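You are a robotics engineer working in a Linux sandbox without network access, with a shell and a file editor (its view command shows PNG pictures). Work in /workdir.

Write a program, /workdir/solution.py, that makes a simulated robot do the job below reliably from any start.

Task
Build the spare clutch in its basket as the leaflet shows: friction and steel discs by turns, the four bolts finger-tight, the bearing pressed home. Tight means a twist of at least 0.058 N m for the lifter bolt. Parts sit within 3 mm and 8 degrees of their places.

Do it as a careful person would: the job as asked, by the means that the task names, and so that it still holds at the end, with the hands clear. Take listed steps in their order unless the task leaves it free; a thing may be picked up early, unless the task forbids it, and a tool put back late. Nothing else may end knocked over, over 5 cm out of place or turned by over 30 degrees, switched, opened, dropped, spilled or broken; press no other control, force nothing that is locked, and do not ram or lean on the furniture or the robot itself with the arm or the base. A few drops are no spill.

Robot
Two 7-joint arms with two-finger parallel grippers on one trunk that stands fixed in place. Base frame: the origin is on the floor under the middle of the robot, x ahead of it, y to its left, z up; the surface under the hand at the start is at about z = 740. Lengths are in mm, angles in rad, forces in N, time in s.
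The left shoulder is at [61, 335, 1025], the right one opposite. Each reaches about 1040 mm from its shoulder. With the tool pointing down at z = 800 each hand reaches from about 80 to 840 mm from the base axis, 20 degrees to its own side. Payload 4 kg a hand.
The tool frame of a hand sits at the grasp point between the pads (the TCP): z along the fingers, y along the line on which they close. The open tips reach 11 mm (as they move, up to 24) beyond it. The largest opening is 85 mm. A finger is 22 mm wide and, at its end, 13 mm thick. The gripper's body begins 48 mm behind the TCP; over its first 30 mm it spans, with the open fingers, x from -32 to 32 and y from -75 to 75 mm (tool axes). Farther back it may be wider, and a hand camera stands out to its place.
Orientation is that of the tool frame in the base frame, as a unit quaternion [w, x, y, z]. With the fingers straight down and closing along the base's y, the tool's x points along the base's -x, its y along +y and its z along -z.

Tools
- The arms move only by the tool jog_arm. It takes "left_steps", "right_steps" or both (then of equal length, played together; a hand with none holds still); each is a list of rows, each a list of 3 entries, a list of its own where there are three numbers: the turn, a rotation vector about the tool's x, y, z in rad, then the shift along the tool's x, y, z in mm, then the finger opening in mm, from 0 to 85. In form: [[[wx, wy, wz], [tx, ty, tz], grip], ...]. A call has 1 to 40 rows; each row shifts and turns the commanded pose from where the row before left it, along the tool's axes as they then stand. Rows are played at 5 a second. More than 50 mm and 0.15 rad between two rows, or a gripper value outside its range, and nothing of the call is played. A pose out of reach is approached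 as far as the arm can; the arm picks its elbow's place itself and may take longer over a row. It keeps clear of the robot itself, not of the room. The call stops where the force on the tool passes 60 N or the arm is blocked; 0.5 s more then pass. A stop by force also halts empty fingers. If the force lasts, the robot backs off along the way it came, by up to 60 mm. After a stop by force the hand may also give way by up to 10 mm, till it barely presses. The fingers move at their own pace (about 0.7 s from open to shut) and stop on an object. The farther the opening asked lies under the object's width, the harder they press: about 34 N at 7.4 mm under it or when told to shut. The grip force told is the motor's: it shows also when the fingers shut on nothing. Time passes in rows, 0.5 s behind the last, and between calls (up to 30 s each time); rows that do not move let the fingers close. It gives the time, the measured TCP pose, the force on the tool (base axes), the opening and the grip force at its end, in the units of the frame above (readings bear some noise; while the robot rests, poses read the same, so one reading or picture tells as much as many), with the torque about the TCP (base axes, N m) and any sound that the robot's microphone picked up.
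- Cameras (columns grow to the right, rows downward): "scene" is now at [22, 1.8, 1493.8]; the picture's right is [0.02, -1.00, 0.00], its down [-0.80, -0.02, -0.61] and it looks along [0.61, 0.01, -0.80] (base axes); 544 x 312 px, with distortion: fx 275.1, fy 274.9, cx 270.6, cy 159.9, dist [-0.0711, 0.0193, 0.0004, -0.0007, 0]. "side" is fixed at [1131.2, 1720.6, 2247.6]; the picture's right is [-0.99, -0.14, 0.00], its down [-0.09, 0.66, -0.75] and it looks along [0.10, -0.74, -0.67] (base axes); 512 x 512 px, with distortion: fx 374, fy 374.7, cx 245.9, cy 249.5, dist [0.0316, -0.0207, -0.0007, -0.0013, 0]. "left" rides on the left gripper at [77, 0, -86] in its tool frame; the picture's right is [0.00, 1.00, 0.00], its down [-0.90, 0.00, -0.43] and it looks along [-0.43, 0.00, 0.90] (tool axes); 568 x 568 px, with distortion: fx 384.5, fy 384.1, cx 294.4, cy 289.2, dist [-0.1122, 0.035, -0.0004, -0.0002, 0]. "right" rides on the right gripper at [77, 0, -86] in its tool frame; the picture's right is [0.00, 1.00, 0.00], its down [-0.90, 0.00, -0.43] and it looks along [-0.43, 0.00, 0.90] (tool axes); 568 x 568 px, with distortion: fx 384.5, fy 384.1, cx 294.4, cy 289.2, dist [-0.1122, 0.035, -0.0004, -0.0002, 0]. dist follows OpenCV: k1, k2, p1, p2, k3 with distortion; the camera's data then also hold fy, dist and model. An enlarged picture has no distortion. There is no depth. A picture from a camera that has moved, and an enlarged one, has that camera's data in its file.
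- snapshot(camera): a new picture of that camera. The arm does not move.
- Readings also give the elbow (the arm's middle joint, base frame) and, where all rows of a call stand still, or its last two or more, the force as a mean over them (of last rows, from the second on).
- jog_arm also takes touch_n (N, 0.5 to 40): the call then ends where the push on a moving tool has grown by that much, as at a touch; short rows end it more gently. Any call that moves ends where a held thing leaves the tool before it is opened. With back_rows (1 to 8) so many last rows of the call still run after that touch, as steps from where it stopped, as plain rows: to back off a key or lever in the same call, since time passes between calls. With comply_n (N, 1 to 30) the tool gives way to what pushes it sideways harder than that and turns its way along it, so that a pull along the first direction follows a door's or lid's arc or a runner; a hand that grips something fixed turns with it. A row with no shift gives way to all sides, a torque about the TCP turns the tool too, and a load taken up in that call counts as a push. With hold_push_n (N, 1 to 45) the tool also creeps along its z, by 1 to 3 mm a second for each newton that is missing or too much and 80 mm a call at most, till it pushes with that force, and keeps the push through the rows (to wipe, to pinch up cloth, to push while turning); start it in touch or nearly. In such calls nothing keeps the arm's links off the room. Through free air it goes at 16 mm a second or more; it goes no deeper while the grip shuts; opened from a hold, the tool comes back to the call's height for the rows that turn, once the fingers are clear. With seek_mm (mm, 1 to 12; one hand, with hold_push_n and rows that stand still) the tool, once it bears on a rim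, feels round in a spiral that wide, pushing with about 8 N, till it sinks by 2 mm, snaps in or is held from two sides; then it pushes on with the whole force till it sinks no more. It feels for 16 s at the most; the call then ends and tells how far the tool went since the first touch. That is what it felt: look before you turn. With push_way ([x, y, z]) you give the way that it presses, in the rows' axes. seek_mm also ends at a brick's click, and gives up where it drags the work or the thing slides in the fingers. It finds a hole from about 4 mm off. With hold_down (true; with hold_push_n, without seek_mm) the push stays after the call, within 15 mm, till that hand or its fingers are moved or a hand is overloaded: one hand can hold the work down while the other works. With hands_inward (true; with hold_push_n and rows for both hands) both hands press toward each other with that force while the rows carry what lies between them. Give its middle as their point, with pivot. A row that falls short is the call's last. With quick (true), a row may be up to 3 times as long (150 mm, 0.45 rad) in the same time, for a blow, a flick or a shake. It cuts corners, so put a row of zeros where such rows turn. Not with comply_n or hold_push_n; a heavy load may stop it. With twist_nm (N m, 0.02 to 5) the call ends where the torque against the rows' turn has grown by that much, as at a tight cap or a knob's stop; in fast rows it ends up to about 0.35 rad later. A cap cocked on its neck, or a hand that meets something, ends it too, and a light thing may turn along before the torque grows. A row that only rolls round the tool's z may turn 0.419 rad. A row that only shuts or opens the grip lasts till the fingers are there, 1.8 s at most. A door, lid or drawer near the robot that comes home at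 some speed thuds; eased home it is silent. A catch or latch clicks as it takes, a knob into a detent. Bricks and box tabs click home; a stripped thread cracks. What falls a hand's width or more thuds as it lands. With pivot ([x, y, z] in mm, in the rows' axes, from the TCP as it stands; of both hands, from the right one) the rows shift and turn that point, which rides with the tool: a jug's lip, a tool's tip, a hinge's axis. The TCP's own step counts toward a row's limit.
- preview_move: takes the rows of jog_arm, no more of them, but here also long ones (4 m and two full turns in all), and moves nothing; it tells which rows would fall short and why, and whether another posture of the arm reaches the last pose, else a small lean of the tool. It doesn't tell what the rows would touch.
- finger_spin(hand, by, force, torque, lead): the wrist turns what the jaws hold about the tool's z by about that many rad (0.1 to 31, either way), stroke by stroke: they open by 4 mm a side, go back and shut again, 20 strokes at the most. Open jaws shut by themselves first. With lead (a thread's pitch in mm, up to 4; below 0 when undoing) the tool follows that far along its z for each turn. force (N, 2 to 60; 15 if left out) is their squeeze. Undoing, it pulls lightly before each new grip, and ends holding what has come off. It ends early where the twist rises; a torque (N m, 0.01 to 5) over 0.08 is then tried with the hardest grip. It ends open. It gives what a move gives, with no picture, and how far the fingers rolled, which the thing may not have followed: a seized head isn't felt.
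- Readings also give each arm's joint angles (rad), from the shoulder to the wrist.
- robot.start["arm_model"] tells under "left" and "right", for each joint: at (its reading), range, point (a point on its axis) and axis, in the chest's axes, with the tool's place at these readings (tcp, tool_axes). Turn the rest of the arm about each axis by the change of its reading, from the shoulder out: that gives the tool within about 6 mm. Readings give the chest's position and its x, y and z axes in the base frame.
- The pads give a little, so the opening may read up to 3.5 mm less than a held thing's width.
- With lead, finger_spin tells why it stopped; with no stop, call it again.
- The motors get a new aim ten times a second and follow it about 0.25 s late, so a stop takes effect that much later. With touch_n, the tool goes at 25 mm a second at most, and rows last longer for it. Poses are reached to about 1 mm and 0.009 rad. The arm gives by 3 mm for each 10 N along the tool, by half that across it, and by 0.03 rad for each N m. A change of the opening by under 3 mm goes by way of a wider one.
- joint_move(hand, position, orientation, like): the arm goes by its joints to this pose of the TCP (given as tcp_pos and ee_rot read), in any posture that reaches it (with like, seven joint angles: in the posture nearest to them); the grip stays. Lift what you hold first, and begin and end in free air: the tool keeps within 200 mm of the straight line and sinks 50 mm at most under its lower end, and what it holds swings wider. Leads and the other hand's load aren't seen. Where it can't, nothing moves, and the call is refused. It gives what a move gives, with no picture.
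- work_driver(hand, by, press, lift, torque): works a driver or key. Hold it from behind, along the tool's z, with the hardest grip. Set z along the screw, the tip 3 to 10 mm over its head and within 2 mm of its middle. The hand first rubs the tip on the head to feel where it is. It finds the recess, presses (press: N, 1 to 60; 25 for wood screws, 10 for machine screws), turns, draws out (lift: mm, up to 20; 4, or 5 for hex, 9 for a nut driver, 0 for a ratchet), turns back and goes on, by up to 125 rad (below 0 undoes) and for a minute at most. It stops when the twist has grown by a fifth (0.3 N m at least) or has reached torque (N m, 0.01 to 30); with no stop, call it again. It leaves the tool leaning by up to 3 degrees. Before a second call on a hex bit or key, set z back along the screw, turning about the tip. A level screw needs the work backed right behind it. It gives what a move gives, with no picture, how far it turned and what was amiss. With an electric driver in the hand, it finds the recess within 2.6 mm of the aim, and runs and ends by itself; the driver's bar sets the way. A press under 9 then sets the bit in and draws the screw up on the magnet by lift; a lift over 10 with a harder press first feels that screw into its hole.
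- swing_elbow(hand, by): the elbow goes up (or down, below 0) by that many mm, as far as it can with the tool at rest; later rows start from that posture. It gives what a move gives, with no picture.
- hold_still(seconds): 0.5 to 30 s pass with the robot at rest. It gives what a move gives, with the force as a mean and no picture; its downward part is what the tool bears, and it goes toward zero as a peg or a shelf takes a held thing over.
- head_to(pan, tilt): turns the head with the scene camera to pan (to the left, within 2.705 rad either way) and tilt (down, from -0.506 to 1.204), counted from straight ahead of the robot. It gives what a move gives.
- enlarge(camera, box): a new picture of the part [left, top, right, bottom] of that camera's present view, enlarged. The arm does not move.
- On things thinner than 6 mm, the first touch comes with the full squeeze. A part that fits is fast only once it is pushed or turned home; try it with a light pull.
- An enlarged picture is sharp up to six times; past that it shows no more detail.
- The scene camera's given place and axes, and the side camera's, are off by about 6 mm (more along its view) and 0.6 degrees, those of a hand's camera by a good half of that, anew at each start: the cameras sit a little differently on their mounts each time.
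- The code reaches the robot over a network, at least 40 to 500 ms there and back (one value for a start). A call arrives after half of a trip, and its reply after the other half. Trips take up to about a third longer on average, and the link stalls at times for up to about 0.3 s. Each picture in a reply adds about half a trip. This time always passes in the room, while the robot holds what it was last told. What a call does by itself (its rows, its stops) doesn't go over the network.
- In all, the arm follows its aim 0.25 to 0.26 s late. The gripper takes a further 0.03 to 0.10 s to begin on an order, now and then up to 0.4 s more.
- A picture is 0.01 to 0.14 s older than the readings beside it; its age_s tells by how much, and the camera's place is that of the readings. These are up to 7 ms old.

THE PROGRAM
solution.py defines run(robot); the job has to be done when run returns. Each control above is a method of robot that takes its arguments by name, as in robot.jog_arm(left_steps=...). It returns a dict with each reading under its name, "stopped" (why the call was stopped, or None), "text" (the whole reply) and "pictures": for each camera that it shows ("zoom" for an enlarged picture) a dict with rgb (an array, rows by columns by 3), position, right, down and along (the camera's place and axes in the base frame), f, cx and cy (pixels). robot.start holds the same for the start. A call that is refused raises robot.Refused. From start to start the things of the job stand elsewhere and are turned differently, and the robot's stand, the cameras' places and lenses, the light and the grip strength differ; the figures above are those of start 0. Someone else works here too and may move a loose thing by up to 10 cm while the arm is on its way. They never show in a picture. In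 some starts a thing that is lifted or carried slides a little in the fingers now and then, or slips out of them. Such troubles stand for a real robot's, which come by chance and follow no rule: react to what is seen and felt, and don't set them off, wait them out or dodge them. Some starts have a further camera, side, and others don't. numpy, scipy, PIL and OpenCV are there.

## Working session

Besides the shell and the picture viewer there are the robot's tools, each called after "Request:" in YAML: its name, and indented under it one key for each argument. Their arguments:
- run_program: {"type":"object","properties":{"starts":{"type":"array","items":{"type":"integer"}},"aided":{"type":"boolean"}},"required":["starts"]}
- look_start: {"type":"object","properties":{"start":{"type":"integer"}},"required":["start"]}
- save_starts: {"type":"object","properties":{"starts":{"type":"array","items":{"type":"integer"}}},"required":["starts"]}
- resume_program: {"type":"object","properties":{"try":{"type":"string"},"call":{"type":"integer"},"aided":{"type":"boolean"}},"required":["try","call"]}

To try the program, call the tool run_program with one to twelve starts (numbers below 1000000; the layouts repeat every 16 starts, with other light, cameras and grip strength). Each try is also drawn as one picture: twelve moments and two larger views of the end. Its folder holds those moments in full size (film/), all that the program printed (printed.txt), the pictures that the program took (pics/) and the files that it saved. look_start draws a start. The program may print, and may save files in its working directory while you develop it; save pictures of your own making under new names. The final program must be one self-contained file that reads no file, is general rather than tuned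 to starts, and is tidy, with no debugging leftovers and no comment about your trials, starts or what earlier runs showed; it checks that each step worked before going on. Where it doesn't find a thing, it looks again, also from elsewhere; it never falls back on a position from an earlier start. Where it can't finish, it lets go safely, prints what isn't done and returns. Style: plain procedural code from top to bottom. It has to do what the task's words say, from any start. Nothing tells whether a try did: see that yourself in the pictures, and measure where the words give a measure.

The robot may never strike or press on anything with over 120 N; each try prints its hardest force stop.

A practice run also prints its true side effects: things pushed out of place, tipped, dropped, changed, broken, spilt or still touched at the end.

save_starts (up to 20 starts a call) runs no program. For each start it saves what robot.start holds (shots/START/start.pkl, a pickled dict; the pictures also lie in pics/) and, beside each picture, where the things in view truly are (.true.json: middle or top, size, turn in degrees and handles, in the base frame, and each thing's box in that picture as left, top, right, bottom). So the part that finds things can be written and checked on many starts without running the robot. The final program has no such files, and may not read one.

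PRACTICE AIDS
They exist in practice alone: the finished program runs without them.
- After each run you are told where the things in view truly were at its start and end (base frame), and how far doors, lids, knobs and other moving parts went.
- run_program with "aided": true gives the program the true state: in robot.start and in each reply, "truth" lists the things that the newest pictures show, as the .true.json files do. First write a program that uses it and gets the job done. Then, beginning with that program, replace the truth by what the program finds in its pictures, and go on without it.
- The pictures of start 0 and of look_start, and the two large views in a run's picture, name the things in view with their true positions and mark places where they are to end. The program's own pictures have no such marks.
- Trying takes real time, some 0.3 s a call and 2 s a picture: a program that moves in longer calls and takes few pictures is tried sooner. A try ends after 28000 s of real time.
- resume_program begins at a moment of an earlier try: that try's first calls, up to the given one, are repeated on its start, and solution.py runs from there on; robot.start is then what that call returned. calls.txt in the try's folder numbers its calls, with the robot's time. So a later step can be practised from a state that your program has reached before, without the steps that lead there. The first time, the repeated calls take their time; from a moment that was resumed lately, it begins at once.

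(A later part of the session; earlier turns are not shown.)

```bash
cd /workdir; ls; ls src tools; wc -l src/*; cat tools/build.sh
```

```text
__pycache__
out
pics
runs
shots
solution.py
src
start0
tools
src:
10_head.py
20_shapes.py
25_parts.py
30_vision.py
40_arm.py
50_look.py
55_find.py
60_grasp.py
70_job.py

tools:
base.py
build.sh
collect.py
dbg.py
devtail.py
droptail.py
ed.py
fake.py
geo.py
hdr.py
kin.py
layouts.py
lg.sh
mont.py
resume.sh
sv.py
tile.py
   87 src/10_head.py
  102 src/20_shapes.py
  151 src/25_parts.py
  162 src/30_vision.py
  299 src/40_arm.py
  129 src/50_look.py
  259 src/55_find.py
  253 src/60_grasp.py
  186 src/70_job.py
 1628 total
#!/bin/sh
cd /workdir; cat src/[1-8]*.py "$@" > solution.py; python -m py_compile solution.py
```

```bash
cd /workdir; cat src/10_head* src/20_shapes* src/25_parts*
```

```text
"""Builds the spare clutch in its basket, in the order that the leaflet shows.

Lengths are in mm and poses are 4 x 4 matrices.  A part's own frame has its
origin in the middle of its underside and z along its axis; the bench frame is
the basket's, with its origin on the table top.
"""
import re

import cv2
import numpy as np
from scipy import fft
from scipy.optimize import least_squares
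from scipy.spatial.transform import Rotation

HANDS = ('left', 'right')
state = {}


class Trouble(Exception):
    """A step did not work out."""


class OutOfReach(Trouble):
    """No grip suits a part as it lies."""


# ---------------------------------------------------------------- poses

def shift(x=0.0, y=0.0, z=0.0):
    pose = np.eye(4)
    pose[:3, 3] = x, y, z
    return pose


def screw(move):
    """The pose for a shift followed by a rotation vector, six numbers in all."""
    pose = shift(*move[:3])
    pose[:3, :3] = cv2.Rodrigues(np.array(move[3:6], float))[0]
    return pose


def turn(axis, degrees):
    return screw(np.radians(degrees) * np.eye(6)[3 + 'xyz'.index(axis)])


def inverse(pose):
    return np.linalg.inv(pose)


def moved(pose, points):
    return np.asarray(points, float) @ pose[:3, :3].T + pose[:3, 3]


def placed(pose, position):
    """The pose with its origin put at the position."""
    return shift(*(position - pose[:3, 3])) @ pose


def about(pose, move):
    """The pose shifted and turned along the base axes, about its own origin."""
    return placed(screw(move) @ pose, pose[:3, 3] + move[:3])


def rotation_vector(pose):
    return Rotation.from_matrix(pose[..., :3, :3]).as_rotvec()


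def lean(pose):
    """Degrees between the pose's z and the vertical."""
    return np.degrees(np.arccos(np.clip(pose[2, 2], -1, 1)))


def heading(pose):
    return np.degrees(np.arctan2(pose[1, 0] - pose[0, 1], pose[0, 0] + pose[1, 1]))


def wrapped(degrees, period):
    return (degrees + period / 2) % period - period / 2


def apart(a, b):
    """Level distance between the origins of two poses."""
    return np.hypot(*(a[:2, 3] - b[:2, 3]))


DOWN = turn('y', 180)


# ---------------------------------------------------------------- shapes

CELL = 0.2


def circle(radius, x=0.0, y=0.0, corners=72, first=0.0):
    angles = np.radians(first + np.arange(corners) * 360 / corners)
    return np.c_[x + radius * np.cos(angles), y + radius * np.sin(angles)]


def repeated(outline, times):
    """The closed outline that this piece makes when it is repeated round the axis."""
    piece = np.c_[outline, np.zeros(len(outline))]
    return np.vstack([moved(turn('z', 360 * k / times), piece)[:, :2] for k in range(times)])


def toothed(inner, outer, width, teeth):
    """A circle with square teeth (or slots, where outer is the smaller radius)."""
    root = np.arcsin(width / 2 / inner)
    angles = np.linspace(root, 2 * np.pi / teeth - root, 7)
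    tip = np.sqrt(outer ** 2 - width ** 2 / 4)
    return repeated(np.vstack([[[tip, -width / 2], [tip, width / 2]],
                               inner * np.c_[np.cos(angles), np.sin(angles)]]), teeth)


def cells(shape, points):
    index = np.rint((points[..., :2] + shape['radius'] + 2) / CELL).astype(int)
    index = np.clip(index, 0, len(shape['top']) - 1)
    return index[..., 1], index[..., 0]


def shape_of(*layers, dull=()):
    """Height maps and edges of a part, given as (outline, bottom, top) painted one over another.

    The layers whose numbers are in dull hide what is behind them but show no edges to rely on.
    """
    radius = max(np.hypot(*outline.T).max() for outline, _, _ in layers)
    size = int((2 * radius + 4) / CELL) + 1
    shape = dict(radius=radius, height=max(top for _, _, top in layers), walls=[], sights={},
                 bottom=np.full((size, size), 999, np.float32), top=np.full((size, size), -999, np.float32))
    for outline, bottom, top in layers:
        corners = [np.rint((outline + radius + 2) / CELL * 16).astype(np.int32)]
        cv2.fillPoly(shape['bottom'], corners, bottom if top > bottom else 999, shift=4)
        cv2.fillPoly(shape['top'], corners, top if top > bottom else -999, shift=4)
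    shape['spacing'] = np.clip(radius / 25, 0.5, 2.0)
    rims = []
    for outline in [layer[0] for number, layer in enumerate(layers) if number not in dull]:
        sides = np.roll(outline, -1, 0) - outline
        run = np.r_[0, np.cumsum(np.hypot(*sides.T))]
        at = np.arange(0.5, int(run[-1] / shape['spacing'])) * run[-1] / int(run[-1] / shape['spacing'])
        side = np.searchsorted(run, at) - 1
        along = sides[side] / np.hypot(*sides[side].T)[:, None]
        points = outline[side] + along * (at - run[side])[:, None]
        outward = 0.35 * np.c_[along[:, 1], -along[:, 0]]
        for face, sign in (('top', 1), ('bottom', -1)):
            inside, outside = (sign * shape[face][cells(shape, points + way * outward)] for way in (-1, 1))
            proud, sunk = np.maximum(inside, outside), np.minimum(inside, outside)
            for level, shows in ((proud, proud - sunk > 0.05), (sunk, (proud - sunk > 2.5) & (sunk > -999))):
                rims.append(np.c_[points, sign * level, along, 0 * level][shows])
        inside, outside = cells(shape, points - outward), cells(shape, points + outward)
        low, high = np.median(shape['bottom'][inside]), np.median(shape['top'][inside])
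        around_low, around_high = np.median(shape['bottom'][outside]), np.median(shape['top'][outside])
        for start, end in {(max(low, around_high), high), (low, min(high, around_low))}:
            if end - start > 4:
                shape['walls'].append((outline, np.arange(start + 1, end - 0.5, shape['spacing'])))
    shape['rims'] = np.vstack(rims)
    shape['top'] = cv2.erode(shape['top'], np.ones((3, 3)))
    shape['bottom'] = cv2.dilate(shape['bottom'], np.ones((3, 3)))
    return shape


def edges_seen(shape, eye):
    """Points and directions of the edges that show from the eye, all in the part's frame."""
    edges = [shape['rims']]
    for outline, levels in shape['walls']:
        side, sight = np.roll(outline, -1, 0) - outline, eye[:2] - outline
        facing = side[:, 0] * sight[:, 1] > side[:, 1] * sight[:, 0]
        for x, y in outline[facing != np.roll(facing, 1)]:
            edges.append([[x, y, z, 0, 0, 1] for z in levels])
    edges = np.vstack(edges)
    sight = eye - edges[:, :3]
    sight /= np.linalg.norm(sight, axis=1, keepdims=True)
    depth = np.where(sight[:, 2] > 0, shape['height'] - edges[:, 2], edges[:, 2])
    length = np.clip(depth / (np.abs(sight[:, 2]) + 1e-6), 1, 2 * shape['radius'] + shape['height'])
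    probes = edges[:, None, :3] + sight[:, None] * np.linspace(0.7, length, 22).T[..., None]
    cell = cells(shape, probes)
    covered = (probes[..., 2] < shape['top'][cell] - 0.1) & (probes[..., 2] > shape['bottom'][cell] + 0.1)
    shown = ~covered.any(1) & (np.abs((sight * edges[:, 3:]).sum(1)) < 0.97)
    across = np.linalg.svd(eye[None])[2][1:]
    spots = np.rint(sight[shown] @ across.T * np.linalg.norm(eye) / shape['spacing']) @ [1, 4096]
    edges = edges[shown][np.unique(spots, return_index=True)[1]]
    return edges[:, :3], edges[:, 3:]



def edges_roughly_seen(shape, eye):
    """The edges that show from about that way, worked out once for each way."""
    way = tuple(np.rint(12 * eye / np.linalg.norm(eye)))
    if way not in shape['sights']:
        shape['sights'][way] = edges_seen(shape, 22 * np.array(way))
    return shape['sights'][way]


# ---------------------------------------------------------------- the parts

def ring(radii, levels, corners=36):
    return np.vstack([np.c_[circle(radius, corners=corners), np.full(corners, level)]
                      for radius in radii for level in levels])


def resting(middle, period, step, *ways):
    """Poses of a part at rest, for ways given as (height of its middle, lean, degrees between headings)."""
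    return [shift(z=height) @ turn('z', toward) @ turn('y', slope) @ turn('z', yaw) @ shift(z=-middle)
            for height, slope, between in ways for toward in range(0, 360, between) for yaw in range(0, period, step)]


def tumbled(middle, period, step, slopes, between):
    """Poses of a part with its middle at the origin that lean every way by these slopes."""
    counts = [max(1, round(360 * np.sin(np.radians(slope)) / between)) for slope in slopes]
    return resting(middle, period, step, *[(0, slope, -(-360 // count)) for slope, count in zip(slopes, counts)])


def tip_reach(opening):
    """How far the fingertips stand out beyond the TCP."""
    return np.sqrt(57 ** 2 - (opening / 2 - 6) ** 2) - 33


def grips(widths, tips, tilts, slides=(0,), rises=(0,), yaws=(0,), climb=0, sinks=(0,), cost=0):
    """Ways to hold a part, with the openings (holding, taking, letting go) in widths.

    The fingertips' middle is at one of the poses in tips, turned by a yaw about the part's axis or raised a little.
    The hand is tilted about the line on which it closes, which makes the tips climb, slid along the pads and sunk in.
    """
    width, opening, release = widths
    return [dict(width=width, opening=opening, release=release,
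                 cost=cost + 0.25 * abs(tilt) + 0.8 * abs(slide) + 0.3 * abs(yaw) + 2 * rise ** 2 - sink,
                 tool=turn('z', yaw) @ tip @ shift(z=rise + climb * np.tan(np.radians(abs(tilt))))
                 @ DOWN @ turn('y', tilt) @ shift(slide, 0, sink - tip_reach(width)))
            for tip in tips for tilt in either_way(*tilts) for slide in either_way(*slides)
            for yaw in either_way(*yaws) for rise in rises for sink in sinks]


def either_way(*amounts):
    return sorted({*amounts, *(-amount for amount in amounts)}, key=abs)


def at_posts(radius, bottom, top):
    return [(circle(radius, x, y, 24), bottom, top) for x, y in POSTS]


POSTS = circle(27, corners=4, first=45)
TILTS, SLIDES = (0, 12, 24, 36, 48), (0, 3.5, 7)
RED, ORANGE, SEAL, GOLD, BLUE = (1, -0.27), (1, -0.02), (1, -0.17), (1, 0.34), (-1, 0.0)
LEAFLET = shift(243) @ turn('y', 29)
FOOT = np.array([[70, -75], [70, 75], [-70, 75], [-70, -75]])
LOBE = np.vstack([[[21, 0]], circle(9.45, *POSTS[0], corners=24, first=-22.5)[:10]])
CENTRE_LAYERS = (circle(52), 11, 13.7), (circle(39.1), 0, 4), (circle(13.2), 0, 24), (circle(8.6), 0, 0)
ON_RACK = (13, 0, 360), (1, 0, 360), (8, 9, 45)

# What is known of each part:
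#   shape, tint, paint   its edges, its colour and the points that show the colour
#   glimpse              the score that is worth a closer look
#   lies, tumbles        the poses in which it may lie on the table, and those in which it may land elsewhere
#   tubes                (x, y, inner, outer, bottom, top) that fill it, as an obstacle
#   period, two_ended    the degrees after which it looks the same, and whether it does so upside down
#   grips, makeshifts    the ways to hold it for its seat, and further ones that will do to move it aside
#   entry, drop          the height over the bench at which it enters, and how far over its seat it may be let go
#   play, lean           how far beside its seat and how slanted it may end
BASKET = dict(
    shape=shape_of((FOOT, 0, 6), (circle(66), 0, 30), (circle(60), 0, 60), (circle(52), 0, 38),
                   (circle(8.25), 0, 57.5), (circle(6.7), 0, 59.5),
                   *[(circle(5.7, x, y, 6, 30), 0, 10.7) for x in (-59, 59) for y in (-64, 64)], dull=(1, 2, 3)),
    tint=RED, paint=np.array([[x, y, 6] for x in range(-66, 67, 6) for y in range(-72, 73, 6) if np.hypot(x, y) > 72]),
    tubes=[(0, 0, 0, 67, 0, 38), (0, 0, 54, 59, 0, 60), (0, 0, 0, 8.3, 0, 60)])
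PLATE = dict(
    name='four-post plate',
    shape=shape_of((circle(52), 0, 5), (circle(8.6), 0, 0), *at_posts(5.5, 0, 40), *at_posts(3, 0, 25)),
    tint=None, paint=ring([48], [5]), glimpse=0.3,
    lies=resting(20, 90, 6, (20, 0, 360)), tumbles=tumbled(20, 90, 23, (0, 10, 20, 30), 11),
    tubes=[(0, 0, 0, 52, 0, 5)] + [(x, y, 0, 5.5, 0, 40) for x, y in POSTS], period=90,
    grips=grips((65, 78, 72), [shift(z=22) @ turn('z', 45)], TILTS[:4]),
    makeshifts=grips((49, 80, 70), [shift(z=22)], TILTS, yaws=(0, 15, 30)),
    entry=60, drop=0, play=2.4, lean=2.5)
FRICTION = dict(
    name='friction disc', shape=shape_of((toothed(53, 58, 11, 8), 0, 3), (circle(43.1), 0, 0)),
    tint=ORANGE, paint=ring([46, 50], [3]), glimpse=0.8,
    lies=resting(1.5, 45, 9, *ON_RACK), tumbles=tumbled(1.5, 45, 23, range(0, 61, 10), 11),
    tubes=[(0, 0, 43, 58, 0, 3)], period=45,
    grips=grips((15, 24, 21), [shift(0, y, -4) for y in (-50, 50)], (0, 8, 16, 24), rises=(0, 2, 4.2),
                yaws=(0, 4, 8, 12), climb=-4),
    makeshifts=grips((12, 26, 22), [shift(0, y, 0) for y in (-49, 49)], TILTS, yaws=(0, 11, 22), sinks=(1, 4)),
    entry=60, drop=26, play=2.4, lean=2.5)
STEEL = dict(
    name='steel disc', shape=shape_of((circle(53), 0, 1.6), (circle(42.5), 0, 0)),
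    tint=None, paint=ring([48], [1.6]), glimpse=0.3,
    lies=resting(0.8, 15, 15, *ON_RACK), tumbles=tumbled(0.8, 15, 15, range(0, 61, 7), 8),
    tubes=[(0, 0, 42.5, 53, 0, 1.6)], period=15,
    grips=grips((10.7, 21, 17), [shift(0, y, -3) for y in (-47.5, 47.5)], (0, 6, 12, 18), rises=(0, 1.6, 3.2),
                yaws=(0, 5), climb=-4),
    makeshifts=grips((10.7, 21, 17), [shift(0, y, 0) for y in (-47.5, 47.5)], TILTS[2:], sinks=(1, 4)),
    entry=60, drop=22, play=2.4, lean=2.5)
CENTRE = dict(
    name='clutch centre', shape=shape_of(*CENTRE_LAYERS, *at_posts(6.25, 0, 0)),
    tint=None, paint=ring([46], [14]), glimpse=0.3,
    lies=resting(12, 90, 6, (12, 0, 360)), tumbles=tumbled(12, 90, 23, (0, 10, 20, 30, 40), 11),
    tubes=[(0, 0, 0, 52, 0, 4), (0, 0, 39, 52, 0, 14), (0, 0, 0, 13.2, 0, 24)], period=90,
    grips=grips((26.5, 42, 34), [shift(z=10)], TILTS[:4], SLIDES, climb=5),
    makeshifts=grips((26.5, 38, 34), [shift(z=12)], TILTS, yaws=(0, 15, 30, 45), climb=5),
    entry=78, drop=3, play=2.4, lean=2.5)
CORE = dict(shape=shape_of(*CENTRE_LAYERS, *at_posts(5.5, 0, 34), *at_posts(3, 0, 19)), tubes=[])
SPRING = dict(
    name='spring', shape=shape_of((circle(8.85, corners=36), 0, 32), (circle(6.4, corners=36), 0, 0)),
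    tint=BLUE, paint=ring([7.5], [4, 12, 20, 28], 12), glimpse=0.8,
    lies=resting(16, 15, 15, (16, 0, 360), (9, 90, 10)), tumbles=tumbled(16, 15, 15, range(0, 91, 15), 15),
    tubes=[(0, 0, 0, 9, 0, 32)], period=15, two_ended=True,
    grips=grips((17.5, 32, 24), [shift(z=22)], TILTS, SLIDES, (0, 2.5))
    + grips((17.5, 28, 24), [shift(z=26)], (60, 75, 90), sinks=(4, 7), cost=12),
    makeshifts=grips((17.5, 24, 24), [shift(z=z) for z in (16, 24, 32)], range(0, 91, 15), sinks=(3, 6)),
    entry=78, drop=14, play=2.4, lean=7)
LIFTER = dict(
    name='lifter plate',
    shape=shape_of((repeated(LOBE, 4), 5, 9), (circle(14.9), 0, 3), (circle(10), 0, 0), *at_posts(3.45, 0, 0)),
    tint=GOLD, paint=np.vstack([ring([18], [9], 16), ring([33], [9], 8)[1::2]]), glimpse=0.8,
    lies=resting(4.5, 90, 6, (4.5, 0, 360)), tumbles=tumbled(4.5, 90, 15, (0, 15, 30, 45), 16),
    tubes=[(0, 0, 0, 18, 0, 9)] + [(k * x, k * y, 0, r, 5, 9) for x, y in POSTS for k, r in ((1, 9.5), (0.6, 13))],
    period=90,
    grips=grips((51.3, 66, 60), [shift(z=2.5)], (0, 6, 12))
    + grips((72, 84, 80), [shift(z=3.5) @ turn('z', 45)], TILTS, SLIDES, climb=3, cost=6),
    makeshifts=grips((60, 84, 80), [shift(z=3.5)], TILTS, SLIDES, yaws=(0, 15, 30), climb=3),
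    entry=80, drop=1, play=1.4, lean=3.5)
BOLT = dict(
    name='bolt', shape=shape_of((circle(6.4, corners=36), 11.6, 13.1), (circle(5.65, corners=6), 11.6, 21.3),
                                (circle(2.95, corners=24), 0, 21.3)),
    tint='dark', paint=ring([3.5], [13, 16, 19], 8), glimpse=0.6,
    lies=resting(13, 60, 15, (13, 0, 360))
    + resting(13, 60, 30, (12, 27, 30), (6.5, 73, 12), (6.3, 99, 12), (8.3, 180, 360)),
    tumbles=tumbled(10.6, 60, 60, range(0, 181, 20), 18),
    tubes=[(0, 0, 0, 6.4, 0, 13.1), (0, 0, 0, 5.7, 0, 21.3)], period=60,
    grips=grips((10, 24, 18), [shift(z=13.8)], TILTS, SLIDES, (0, 2.5), (0, 15, 30), climb=3.5)
    + grips((10, 24, 18), [shift(z=25.7)], (73, 90), yaws=(0, 15, 30), sinks=(3, 5, 7), cost=-20),
    makeshifts=grips((10, 20, 18), [shift(z=z) for z in (6, 16, 24)], range(0, 151, 15), yaws=(0, 20), sinks=(3,)),
    entry=84, drop=2, play=2.4, lean=12)
BEARING = dict(
    name='bearing',
    shape=shape_of((circle(13.8), 0, 8), (circle(11.5), 0, 7.7), (circle(8.2), 0, 8), (circle(6), 0, 0)),
    tint=SEAL, paint=ring([9.8], [8], 24), glimpse=0.8,
    lies=resting(4, 15, 15, (4, 0, 360)), tumbles=tumbled(4, 15, 15, range(0, 91, 15), 15),
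    tubes=[(0, 0, 0, 14, 0, 8)], period=15, two_ended=True,
    grips=grips((27, 42, 34), [shift(z=2.5)], TILTS, SLIDES, climb=3),
    makeshifts=grips((27, 36, 34), [shift(z=z) for z in (4, 8)], range(0, 91, 15), SLIDES, sinks=(3,)),
    entry=84, drop=2, play=2.4, lean=25)
PARTS = CENTRE, PLATE, FRICTION, STEEL, LIFTER, SPRING, BEARING, BOLT
```

```bash
cd /workdir; cat src/30_vision* src/40_arm*
```

```text
# ---------------------------------------------------------------- pictures

def view_of(picture, hand=None):
    """A picture without distortion, with its camera's pose as the robot tells it."""
    rgb = picture['rgb']
    lens = np.array([[picture['f'], 0, picture['cx']], [0, picture.get('fy', picture['f']), picture['cy']], [0, 0, 1]])
    if 'dist' in picture:
        rgb = cv2.undistort(rgb, lens, np.array(picture['dist']))
    camera = shift(*picture['position'])
    camera[:3, :3] = Rotation.from_matrix(np.c_[picture['right'], picture['down'], picture['along']]).as_matrix()
    image = cv2.GaussianBlur(rgb.astype(np.float32), (0, 0), 0.9) + 25
    return dict(image=image, lens=lens, told=camera, hand=hand, clear=np.ones(rgb.shape[:2], np.float32))


def camera_of(view):
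    return view['told'] @ state['mount'].get(view['hand'], np.eye(4))


def pixels(view, points):
    """Where points of the camera's frame lie in the picture."""
    spots = points @ view['lens'].T
    return spots[..., :2] / np.maximum(spots[..., 2:], 1)


def sample(image, spots):
    spots = np.atleast_3d(spots).astype(np.float32)
    return cv2.remap(image, spots[..., 0], spots[..., 1], cv2.INTER_LINEAR, borderMode=cv2.BORDER_CONSTANT)


def outline_in(view, shape, in_camera):
    """The part's edges that this view shows: points, pixels, unit normals and pixels per mm."""
    points, along = edges_seen(shape, inverse(in_camera)[:3, 3])
    spots = pixels(view, moved(in_camera, points))
    along = pixels(view, moved(in_camera, points + 0.1 * along)) - spots
    normals = np.c_[-along[:, 1], along[:, 0]] / (np.hypot(*along.T)[:, None] + 1e-9)
    shown = sample(view['clear'], spots[None])[0] > 0.99
    return points[shown], spots[shown], normals[shown], view['lens'][0, 0] / max(in_camera[2, 3], 50)


def nearest_edges(view, spots, normals, reach):
    """Pixels from each spot to the likeliest edge along its normal, and how distinct that edge is."""
    steps = np.linspace(-1.5 * reach, 1.5 * reach, 2 * int(max(6, 1.5 * reach)) + 1)
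    line = spots[:, None] + normals[:, None] * steps[:, None]
    across, sideways = normals[:, None], np.c_[normals[:, 1], -normals[:, 0]][:, None]
    slope = sum(sample(view['image'], line + k * sideways + across) - sample(view['image'], line + k * sideways - across)
                for k in (-2, 0, 2)) / 3
    drift = sample(view['image'], line + sideways) - sample(view['image'], line - sideways)
    gain = (sample(view['clear'], line) > 0.99) / (sample(view['image'], line).mean((1, 2))[:, None] + 1)
    strength = gain * np.linalg.norm(slope, axis=2)
    clean = np.maximum(strength - gain * np.linalg.norm(drift, axis=2), 0)
    before, middle, after = strength[:, :-2], strength[:, 1:-1], strength[:, 2:]
    merit = np.sqrt(clean[:, 1:-1]) * np.exp(-0.7 * (steps[1:-1] / reach) ** 2) * ((middle > before) & (middle >= after))
    rows, best = np.arange(len(spots)), merit.argmax(1)
    before, middle, after = before[rows, best], middle[rows, best], after[rows, best]
    miss = steps[best + 1] + (steps[1] - steps[0]) * 0.5 * (after - before) / np.maximum(2 * middle - before - after, 1e-6)
    clean = clean[rows, best + 1] * (merit[rows, best] > 0)
    return miss, clean ** 2 / (clean ** 2 + 0.04 ** 2)


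def fit_edges(shape, views, in_camera, spread, reaches, start=0):
    """Adjusts the unknowns of in_camera(unknowns, view) until the part's edges lie on those of the views.

    Returns them and, for each view, the share of the edges that it bears out.  Blur makes a part look a
    little larger or smaller than it is, so its apparent size is one more unknown.
    """
    def pose_in(view, unknowns):
        pose = in_camera(unknowns[:-1] * spread, view)
        return placed(pose, pose[:3, 3] * (1 + unknowns[-1] * 0.15 / shape['radius']))

    unknowns, count = np.r_[start / spread, 0], len(spread) + 1
    for reach in reaches:
        rows = []
        for view in views:
            points, spots, normals, scale = outline_in(view, shape, pose_in(view, unknowns))
            if len(points) < 12:
                return unknowns[:-1] * spread, np.zeros(len(views))
            miss, weight = nearest_edges(view, spots, normals, max(reach * scale, 2.0))
            slopes = [((pixels(view, moved(pose_in(view, unknowns + nudge), points)) - spots) * normals).sum(1)
                      for nudge in 1e-3 * np.eye(count)]
            rows.append(np.c_[np.transpose(slopes) * 1e3 / scale, miss / scale, weight,
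                              np.full(len(miss), max(reach / 2.5, 0.8 / scale))])
        slopes, (miss, weight, tolerance) = np.vstack(rows)[:, :count], np.vstack(rows)[:, count:].T
        step = np.zeros(count)
        for widen in (2, 1, 1, 1):
            trust = weight / (1 + ((miss - slopes @ step) / (widen * tolerance)) ** 2) ** 2 / (8 * tolerance ** 2)
            step = np.linalg.solve(slopes.T * trust @ slopes + np.eye(count), slopes.T * trust @ miss - unknowns)
        unknowns += step
    support = [row[:, -2] * np.exp(-0.25 * ((row[:, -3] - row[:, :count] @ step) / row[:, -1]) ** 2) for row in rows]
    return unknowns[:-1] * spread, np.array([share.mean() for share in support])


def tinted(image, tint, pitch):
    """How much each pixel looks like the tint: a hue, given as (warm or cold, greenness), or a small 'dark' spot."""
    warmth = image[..., 0] - image[..., 2]
    if tint == 'dark':
        light, half = image.max(2), int(14 / pitch)
        ends = np.rint(circle(half, half, half, 12)).astype(int).tolist()
        lines = [cv2.line(np.zeros((2 * half + 1,) * 2, np.uint8), a, b, 1) for a, b in zip(ends, ends[6:])]
        shade = np.min([cv2.morphologyEx(light, cv2.MORPH_BLACKHAT, line, borderType=cv2.BORDER_REPLICATE) for line in lines], 0)
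        return np.clip((shade - 0.05) / 0.25, 0, 1) * np.exp(-(warmth / 0.4) ** 4)
    greenness = image[..., 1] - (image[..., 0] + image[..., 2]) / 2
    return np.clip((tint[0] * warmth - 0.2) / 0.2, 0, 1) * np.exp(-((greenness - tint[0] * tint[1] * warmth) / 0.09) ** 2)


def plan_of(view, corner, size, pitch, tint):
    """The view laid on a level square from this corner: two layers of edge directions and one of the tint."""
    to_camera = inverse(camera_of(view))
    lay = view['lens'] @ np.c_[to_camera[:3, :2] * pitch, moved(to_camera, corner)]
    shrink = pitch * view['lens'][0, 0] / max((lay @ [size / 2, size / 2, 1])[2], 50)
    image = cv2.GaussianBlur(view['image'], (0, 0), 0.45 * shrink) if shrink > 1.5 else view['image']
    image, clear = (cv2.warpPerspective(layer, lay, (size, size), flags=cv2.INTER_LINEAR | cv2.WARP_INVERSE_MAP)
                    for layer in (np.log(image), view['clear']))
    clear = (cv2.erode(clear, np.ones((3, 3))) > 0.99).astype(np.float32)
    gx, gy = cv2.Scharr(image, -1, 1, 0) / 16, cv2.Scharr(image, -1, 0, 1) / 16
    energy = (gx * gx + gy * gy).sum(2) + 0.15 ** 2
    colour = tinted(image, tint, pitch) if tint else 0 * clear
    layers = np.dstack([(gx * gx - gy * gy).sum(2) / energy, 2 * (gx * gy).sum(2) / energy, colour])
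    return cv2.GaussianBlur(layers * clear[..., None], (0, 0), 0.7)


def on_level(eye, points, centre):
    """Where the eye sees the points on the level plane through the centre, counted from there."""
    return (eye + (points - eye) * (centre[2] - eye[2]) / (points[:, 2:] - eye[2]) - centre)[:, :2]


def sweep(part, views, poses, reach, pitch, colour=1.0):
    """Slides the part level from each of the poses, by up to reach, over the views; colour weighs its tint.

    Returns a square of scores for each pose, and the shift that belongs to each of its rows and columns.
    """
    shape, paint = part['shape'], part['paint']
    centre = np.mean([moved(pose, [0, 0, 0.6 * shape['height']]) for pose in poses], 0)
    steps, margin = int(reach / pitch), int((1.15 * shape['radius'] + 0.8 * shape['height'] + 4) / pitch)
    size, corner = fft.next_fast_len(2 * (steps + margin) + 1, True), centre - pitch * (steps + margin) * np.r_[1, 1, 0]
    plans = [fft.rfft2(plan_of(view, corner, size, pitch, part['tint']).transpose(2, 0, 1)) for view in views]
    eyes, scores = [camera_of(view)[:3, 3] for view in views], []
    for pose in poses:
        spectrum = 0
        for eye, plan in zip(eyes, plans):
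            points, along = edges_roughly_seen(shape, (eye - pose[:3, 3]) @ pose[:3, :3])
            count, marks = len(points), moved(pose, np.vstack([points, paint, points + 0.1 * along]))
            spots = on_level(eye, marks, centre) / pitch + margin
            way = 2 * np.arctan2(*(spots[-count:] - spots[:count]).T[::-1])
            cell = np.clip(np.rint(spots[:-count]).astype(int), 0, 2 * margin) @ [1, size]
            weights = np.r_[-np.cos(way) / count, -np.sin(way) / count, np.full(len(paint), colour / len(paint))]
            stencil = np.bincount(np.r_[cell[:count], cell[:count] + size ** 2, cell[count:] + 2 * size ** 2], weights,
                                  3 * size ** 2).astype(np.float32).reshape(3, size, size)
            spectrum = spectrum + (plan * fft.rfft2(stencil).conj()).sum(0)
        scores.append(fft.irfft2(spectrum, (size, size))[:2 * steps + 1, :2 * steps + 1] / len(views))
    return np.array(scores), (np.arange(2 * steps + 1) - steps) * pitch


def best_matches(part, views, poses, reach, pitch, colour=1.0):
    """Each of the poses slid to where it matches best, with its score, the best first."""
    scores, offsets = sweep(part, views, poses, reach, pitch, colour)
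    matches = []
    for score, pose in zip(scores, poses):
        row, column = np.unravel_index(score.argmax(), score.shape)
        matches.append((score.max(), shift(offsets[column], offsets[row]) @ pose))
    return sorted(matches, key=lambda match: -match[0])


# ---------------------------------------------------------------- the arms

DETOURS = (0, 0, 25), (0, 0, 60), (-70, 0, 30), (-70, 70, 60), (-70, -70, 60), (-150, 0, 60), (-130, 100, 110)


def call(control, **arguments):
    reply = getattr(state['robot'], control)(**arguments)
    state['now'].update(reply)
    return reply


def tool_pose(hand):
    pose = shift(*state['now'][hand + '_tcp_pos'] + state['bias'][hand])
    pose[:3, :3] = Rotation.from_quat(np.roll(state['now'][hand + '_ee_rot'], -1)).as_matrix()
    return pose


def opening_of(hand):
    return float(np.clip(state['now'][hand + '_grip_width'], 0, 85))


def angles_of(hand):
    return np.array(state['now'][hand + '_joint angles'])


def arm_at(hand, angles):
    """Tool poses, joint places and joint axes for rows of joint angles."""
    model = state['model'][hand]
    pose = np.tile(state['chest'], (len(angles), 1, 1))
    places, axes = [], []
    for axis, point, at, angle in zip(model['axis'], model['point'], model['at'], angles.T):
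        axis = np.array(axis) / np.linalg.norm(axis)
        places.append(pose[:, :3, :3] @ point + pose[:, :3, 3])
        axes.append(pose[:, :3, :3] @ axis)
        joint = np.tile(np.eye(4), (len(angles), 1, 1))
        joint[:, :3, :3] = Rotation.from_rotvec(np.outer(angle - at, axis)).as_matrix()
        joint[:, :3, 3] = point - joint[:, :3, :3] @ point
        pose = pose @ joint
    tool = shift(*model['tcp'])
    tool[:3, :3] = Rotation.from_matrix(np.transpose(model['tool_axes'])).as_matrix()
    return pose @ tool, np.stack(places, 1), np.stack(axes, 1)


def postures(hand, goals):
    """Joint angles, elbow straight up, for each tool pose, and whether they reach it with some room to spare."""
    goals = np.reshape(goals, (-1, 4, 4))
    _, places, axes = arm_at(hand, np.zeros((1, 7)))
    outward = goals[:, :3, 3] - 310 * goals[:, :3, 2] - places[0, 0]
    angles = np.tile([0, 0.7, 0, 1.3, 0, 1.1, 0], (len(goals), 1))
    angles[:, 0] = np.sign(axes[0, 0, 2]) * np.arctan2(outward[:, 1], outward[:, 0])
    tools, _, axes = arm_at(hand, angles)
    offset = np.linalg.inv(tools) @ goals
    angles[:, 6] = np.sign(axes[0, 6] @ tools[0, :3, 2]) * np.arctan2(offset[:, 1, 0] - offset[:, 0, 1],
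                                                                     offset[:, 0, 0] + offset[:, 1, 1])
    for _ in range(18):
        tools, places, axes = arm_at(hand, angles)
        error = np.c_[goals[:, :3, 3] - tools[:, :3, 3], 300 * rotation_vector(goals @ np.linalg.inv(tools))]
        slopes = np.dstack([np.cross(axes, tools[:, None, :3, 3] - places), 300 * axes])
        slopes[:, 2] = 0
        step = np.linalg.solve(slopes @ slopes.transpose(0, 2, 1) + 100 * np.eye(7), slopes @ error[..., None])[..., 0]
        angles += step / np.maximum(1, np.abs(step).max(1, keepdims=True) / 0.4)
    angles = np.radians(wrapped(np.degrees(angles), 360))
    limits = np.array(state['model'][hand]['range']) + [0.1, -0.1]
    limits[3, 0] = 0.45
    return angles, (np.linalg.norm(error, axis=1) < 1) & ((angles > limits[:, 0]) & (angles < limits[:, 1])).all(1)


def hand_balls(opening):
    """Balls (x, y, z, radius in the tool frame) that fill the hand; the big ones include a margin."""
    half, tip = opening / 2, tip_reach(opening)
    balls = [(x, side * (half + y), tip - z, 2) for side in (-1, 1) for x in (-9, -3, 3, 9) for y in (2, 6.5, 11)
             for z in (2, 12, 24)]
    balls += [(0, side * y, z, radius) for side in (-1, 1)
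              for y, z, radius in ((half + 12, tip - 48, 20), (48, -52, 26), (45, -82, 28))]
    balls += [(-45, y, z, 28) for y in (-20, 20) for z in (-100, -122)] + [(85, 0, -95, 30), (0, 0, -85, 42)]
    return np.array(balls + [(0, 0, z, radius) for z, radius in ((-135, 54), (-190, 54), (-250, 60), (-310, 60))])


def block(pose, x, y, top):
    """An obstacle: a box over these ranges of the pose's x and y, from its z = 0 up to top."""
    return inverse(pose @ shift(np.mean(x), np.mean(y))), np.array([np.ptp(x), np.ptp(y)]) / 2, 0, 0, top


def tube(pose, inner, outer, top):
    """An obstacle: a tube round the pose's z."""
    return inverse(pose), np.zeros(2), inner, outer, top


def gap_to(obstacle, points):
    into, half, inner, outer, top = obstacle
    points = moved(into, points)
    x, y = np.abs(points[..., 0]) - half[0], np.abs(points[..., 1]) - half[1]
    flat = np.hypot(np.maximum(x, 0), np.maximum(y, 0)) + np.minimum(np.maximum(x, y), 0)
    across = np.maximum(flat - outer, inner - flat if inner else -np.inf)
    along = np.maximum(points[..., 2] - top, -points[..., 2])
    return np.hypot(np.maximum(across, 0), np.maximum(along, 0)) + np.minimum(np.maximum(across, along), 0)


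def clearances(tools, balls, obstacles):
    """For each tool pose, the gap (up to 15) between the balls that ride with it and each obstacle."""
    centres = balls[:, :3] @ tools[:, :3, :3].transpose(0, 2, 1) + tools[:, None, :3, 3]
    middles = centres.mean(0)
    reaches = np.linalg.norm(centres - middles, axis=2).max(0) + balls[:, 3]
    gaps = np.full((len(tools), len(obstacles)), 15.0)
    for number, obstacle in enumerate(obstacles):
        near = gap_to(obstacle, middles) - reaches < 15
        if near.any():
            gaps[:, number] = (gap_to(obstacle, centres[:, near]) - balls[near, 3]).min(1, initial=15)
    return gaps


def lowest(tools, balls):
    """For each tool pose, the height of the lowest of its balls over the bench."""
    return (tools[..., 2, :3] @ balls[:, :3].T + tools[..., 2, 3:] - balls[:, 3]).min(-1) - state['bench'][2, 3]


def rest_of(hand):
    """Where the hand waits while the other one works: beside its own shoulder, well above the bench."""
    return shift(330, 360 if hand == 'left' else -320, state['bench'][2, 3] + 230)


def surroundings(hand):
    """The wall beside the bench, the partition behind it, the leaflet that leans there and the other hand."""
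    bench, other = state['bench'], HANDS[hand == 'left']
    return [block(bench, (-900, 900), (-900, -568), 1500), block(bench, (450, 900), (-900, 900), 700),
            block(bench @ LEAFLET, (0, 150), (-215, 215), 305), tube(lifted(rest_of(other), -50), 0, 120, 600)]


def obstacles(hand, but=None):
    """All that a hand must not touch: the surroundings, the bench with its racks and bolt block, and the parts."""
    bench = state['bench']
    fixed = [block(lifted(bench, -100), (-900, 900), (-900, 900), 100), block(bench, (-70, 70), (-75, 75), 6),
             block(bench, (-77, 77), (-402, -368), 17.6)]
    fixed += [tube(bench @ shift(x, y), 0, 6, 11) for x in (-59, 59) for y in (-64, 64)]
    for x, y, half in ((-20, 250, 130), (150, 175, 204)):
        for side in (-1, 1):
            fixed += [block(bench @ shift(x + side * 31, y), (-4, 4), (-half, half), 12),
                      block(bench @ shift(x, y + side * (half - 4)), (-35, 35), (-4, 4), 12)]
    return surroundings(hand) + fixed + [tube(thing['pose'] @ shift(x, y, bottom), inner, outer, top - bottom)
                                         for thing in state['things'] + state['built'] if thing is not but
                                         for x, y, inner, outer, bottom, top in thing['part']['tubes']]


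def clutch_top():
    """The height of what is built, over the bench."""
    tops = [thing['pose'][2, 3] + thing['part']['shape']['height'] for thing in state['built']]
    return max(tops) - state['bench'][2, 3]


def work_layer():
    """The layer of loose parts on the bench, and the clutch that stands out of it."""
    bench = state['bench']
    return [block(lifted(bench, -100), (-900, 900), (-900, 900), 142),
            tube(bench, 0, 66, 60), tube(bench, 0, 38, clutch_top())]


def airspace(hand):
    """What a hand keeps out of on its way."""
    return surroundings(hand) + work_layer()


def lifted(pose, height):
    return shift(z=height) @ pose


def jog(hand, goal=None, opening=None, pace=30, **guards):
    """Moves the tool on a straight line, by pace in a row, or works the fingers.  Returns why it was stopped, if so."""
    start = state['aim'][hand]
    goal = start if goal is None else goal
    if opening is not None:
        state['grip'][hand] = float(opening)
    way, turning = goal[:3, 3] - start[:3, 3], rotation_vector(inverse(start) @ goal)
    count = int(np.clip(np.ceil(max(np.linalg.norm(way) / pace, np.linalg.norm(turning) / 0.06)), 1, 40))
    frames = [(start @ screw([0, 0, 0, *turning * k / count]))[:3, :3] for k in range(count)]
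    rows = [[(turning / count).tolist(), (way / count @ frame).tolist(), state['grip'][hand]] for frame in frames]
    stopped = call('jog_arm', **{hand + '_steps': rows}, **guards)['stopped']
    astray = np.linalg.norm(tool_pose(hand)[:3, 3] - goal[:3, 3]) > 5
    state['aim'][hand] = tool_pose(hand) if stopped or astray else goal
    return stopped


def bear_down(hand, force, rows, **options):
    """Lets the tool creep straight down until it pushes with this force, for so many rows."""
    still = [[0, 0, 0], [0, 0, 0], state['grip'][hand]]
    call('jog_arm', **{hand + '_steps': [still] * rows}, hold_push_n=force,
         push_way=(-tool_pose(hand)[2, :3]).tolist(), **options)
    state['aim'][hand] = tool_pose(hand)


def swing(hand, goal, angles):
    """Moves the tool to the goal by the joints, which end near these angles.  Tells whether the arm knew a way."""
    quaternion = np.roll(Rotation.from_matrix(goal[:3, :3]).as_quat(), 1)
    try:
        stopped = call('joint_move', hand=hand, position=(goal[:3, 3] - state['bias'][hand]).tolist(),
                       orientation=quaternion.tolist(), like=angles.tolist())['stopped']
    except state['robot'].Refused:
        return False
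    state['aim'][hand] = tool_pose(hand) if stopped else goal
    if stopped:
        raise Trouble(f'the {hand} arm was stopped on its way ({stopped})')
    return True


def settle(hand, goal):
    """Brings the tool through free air to a goal near by."""
    if not swing(hand, goal, angles_of(hand)):
        jog(hand, goal, pace=4, touch_n=8)


def rise(hand, height):
    """Takes the tool straight up.  After a push this needs more than one go, as the arm first gives the push up."""
    goal = lifted(state['aim'][hand], height)
    for _ in range(3):
        stopped = jog(hand, goal, pace=10)
        if stopped:
            raise Trouble(f'the {hand} hand was stopped as it rose ({stopped})')
        if state['aim'][hand] is goal:
            break


def load_balls(hand):
    """The hand's balls, with rings of them round what it holds."""
    balls = hand_balls(opening_of(hand))
    if hand in state['held']:
        rim = moved(state['held'][hand]['in hand'], hull_of(state['held'][hand]['part']))
        balls = np.vstack([balls, np.c_[rim, np.full(len(rim), 3)]])
    return balls


def hull_of(part, margin=0):
    return ring([part['shape']['radius'] + margin], [0, part['shape']['height']], 12)


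def route_gap(hand, stops, balls):
    """The least gap to the airspace's bounds on the way through these postures."""
    path = np.vstack([np.linspace(start, end, 16) for start, end in zip(stops, stops[1:])])
    tools, places, _ = arm_at(hand, path)
    elbows = np.array([shift(*place) for place in places[:, 3]])
    return min(clearances(tools, balls, airspace(hand)).min(),
               clearances(elbows, np.array([[0, 0, 0, 60]]), airspace(hand)).min())


def above_all(pose, balls):
    """The pose raised, if need be, until the balls clear the loose parts and the clutch."""
    tools = np.array([lifted(pose, height) for height in range(0, 160, 4)])
    return tools[np.argmax(clearances(tools, balls, work_layer()).min(1) > 10)]


def travel(hand, goal):
    """Takes the tool up out of the parts, and across by a clear route to the goal, or to just above it."""
    if state['active'] != hand:
        park(state['active'])
        state['active'] = hand
    balls = load_balls(hand)
    start, end = above_all(state['aim'][hand], balls), above_all(goal, balls)
    if not np.allclose(start, state['aim'][hand]):
        rise(hand, start[2, 3] - state['aim'][hand][2, 3])
    middle = placed(start, (start[:3, 3] + end[:3, 3]) / 2), placed(end, (start[:3, 3] + end[:3, 3]) / 2)
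    poses = [end] + [shift(*away) @ pose for pose in (start, *middle, end) for away in DETOURS]
    lengths = np.r_[0, np.tile(np.linalg.norm(DETOURS, axis=1), 4)]
    angles, reached = postures(hand, poses)
    if not reached[0]:
        raise Trouble(f'the {hand} arm does not reach')
    vias = np.flatnonzero(reached)[1:]
    routes = [[0]] + [[via, 0] for via in vias]
    routes += [[one, other, 0] for one in vias for other in vias if one <= len(poses) // 2 < other]
    wanted, refusals = min(5, clearances(np.array([start, end]), balls, airspace(hand)).min() - 2), 0
    for route in sorted(routes, key=lambda route: lengths[route].sum() + 30 * len(route)):
        if refusals < 3 and route_gap(hand, [angles_of(hand), *angles[route]], balls) > wanted:
            if all(swing(hand, poses[stop], angles[stop]) for stop in route):
                return
            refusals += 1
    raise Trouble(f'there is no clear way for the {hand} arm')


def park(hand):
    state['active'] = hand
    spots = [rest_of(hand) @ shift(0, y) @ turn('z', yaw) @ DOWN for y in (0, -20, 20) for yaw in range(0, 360, 30)]
    travel(hand, spots[np.argmin(efforts(hand, spots, load_balls(hand), airspace(hand)))])


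def efforts(hand, goals, balls, around, headroom=0):
    """What each tool pose costs in joint travel, stretch and nearness to what is around; inf where it cannot be had.

    With headroom, the arm has to reach that far above the pose as well.
    """
    goals, costs = np.array(goals), np.full(len(goals), np.inf)
    left = np.flatnonzero(lowest(goals, balls) > -1.2)
    if len(left):
        gaps = clearances(goals[left], balls, around)
        left, gaps = left[gaps.min(1) > -1.2], gaps[gaps.min(1) > -1.2]
    if len(left):
        angles, reached = postures(hand, [goals[left], lifted(goals[left], headroom)][:1 + (headroom > 0)])
        angles, reached = angles[:len(left)], reached.reshape(-1, len(left)).all(0)
        cost = 3 * np.abs(angles - angles_of(hand)).max(1) + 20 * np.maximum(0.7 - angles[:, 3], 0)
        nearness = 2 * np.maximum(2 - gaps, 0) ** 2 + 0.5 * np.maximum(5 - gaps, 0)
        costs[left] = np.where(reached, cost + nearness.max(1) + 0.1 * nearness.sum(1), np.inf)
    return costs
```

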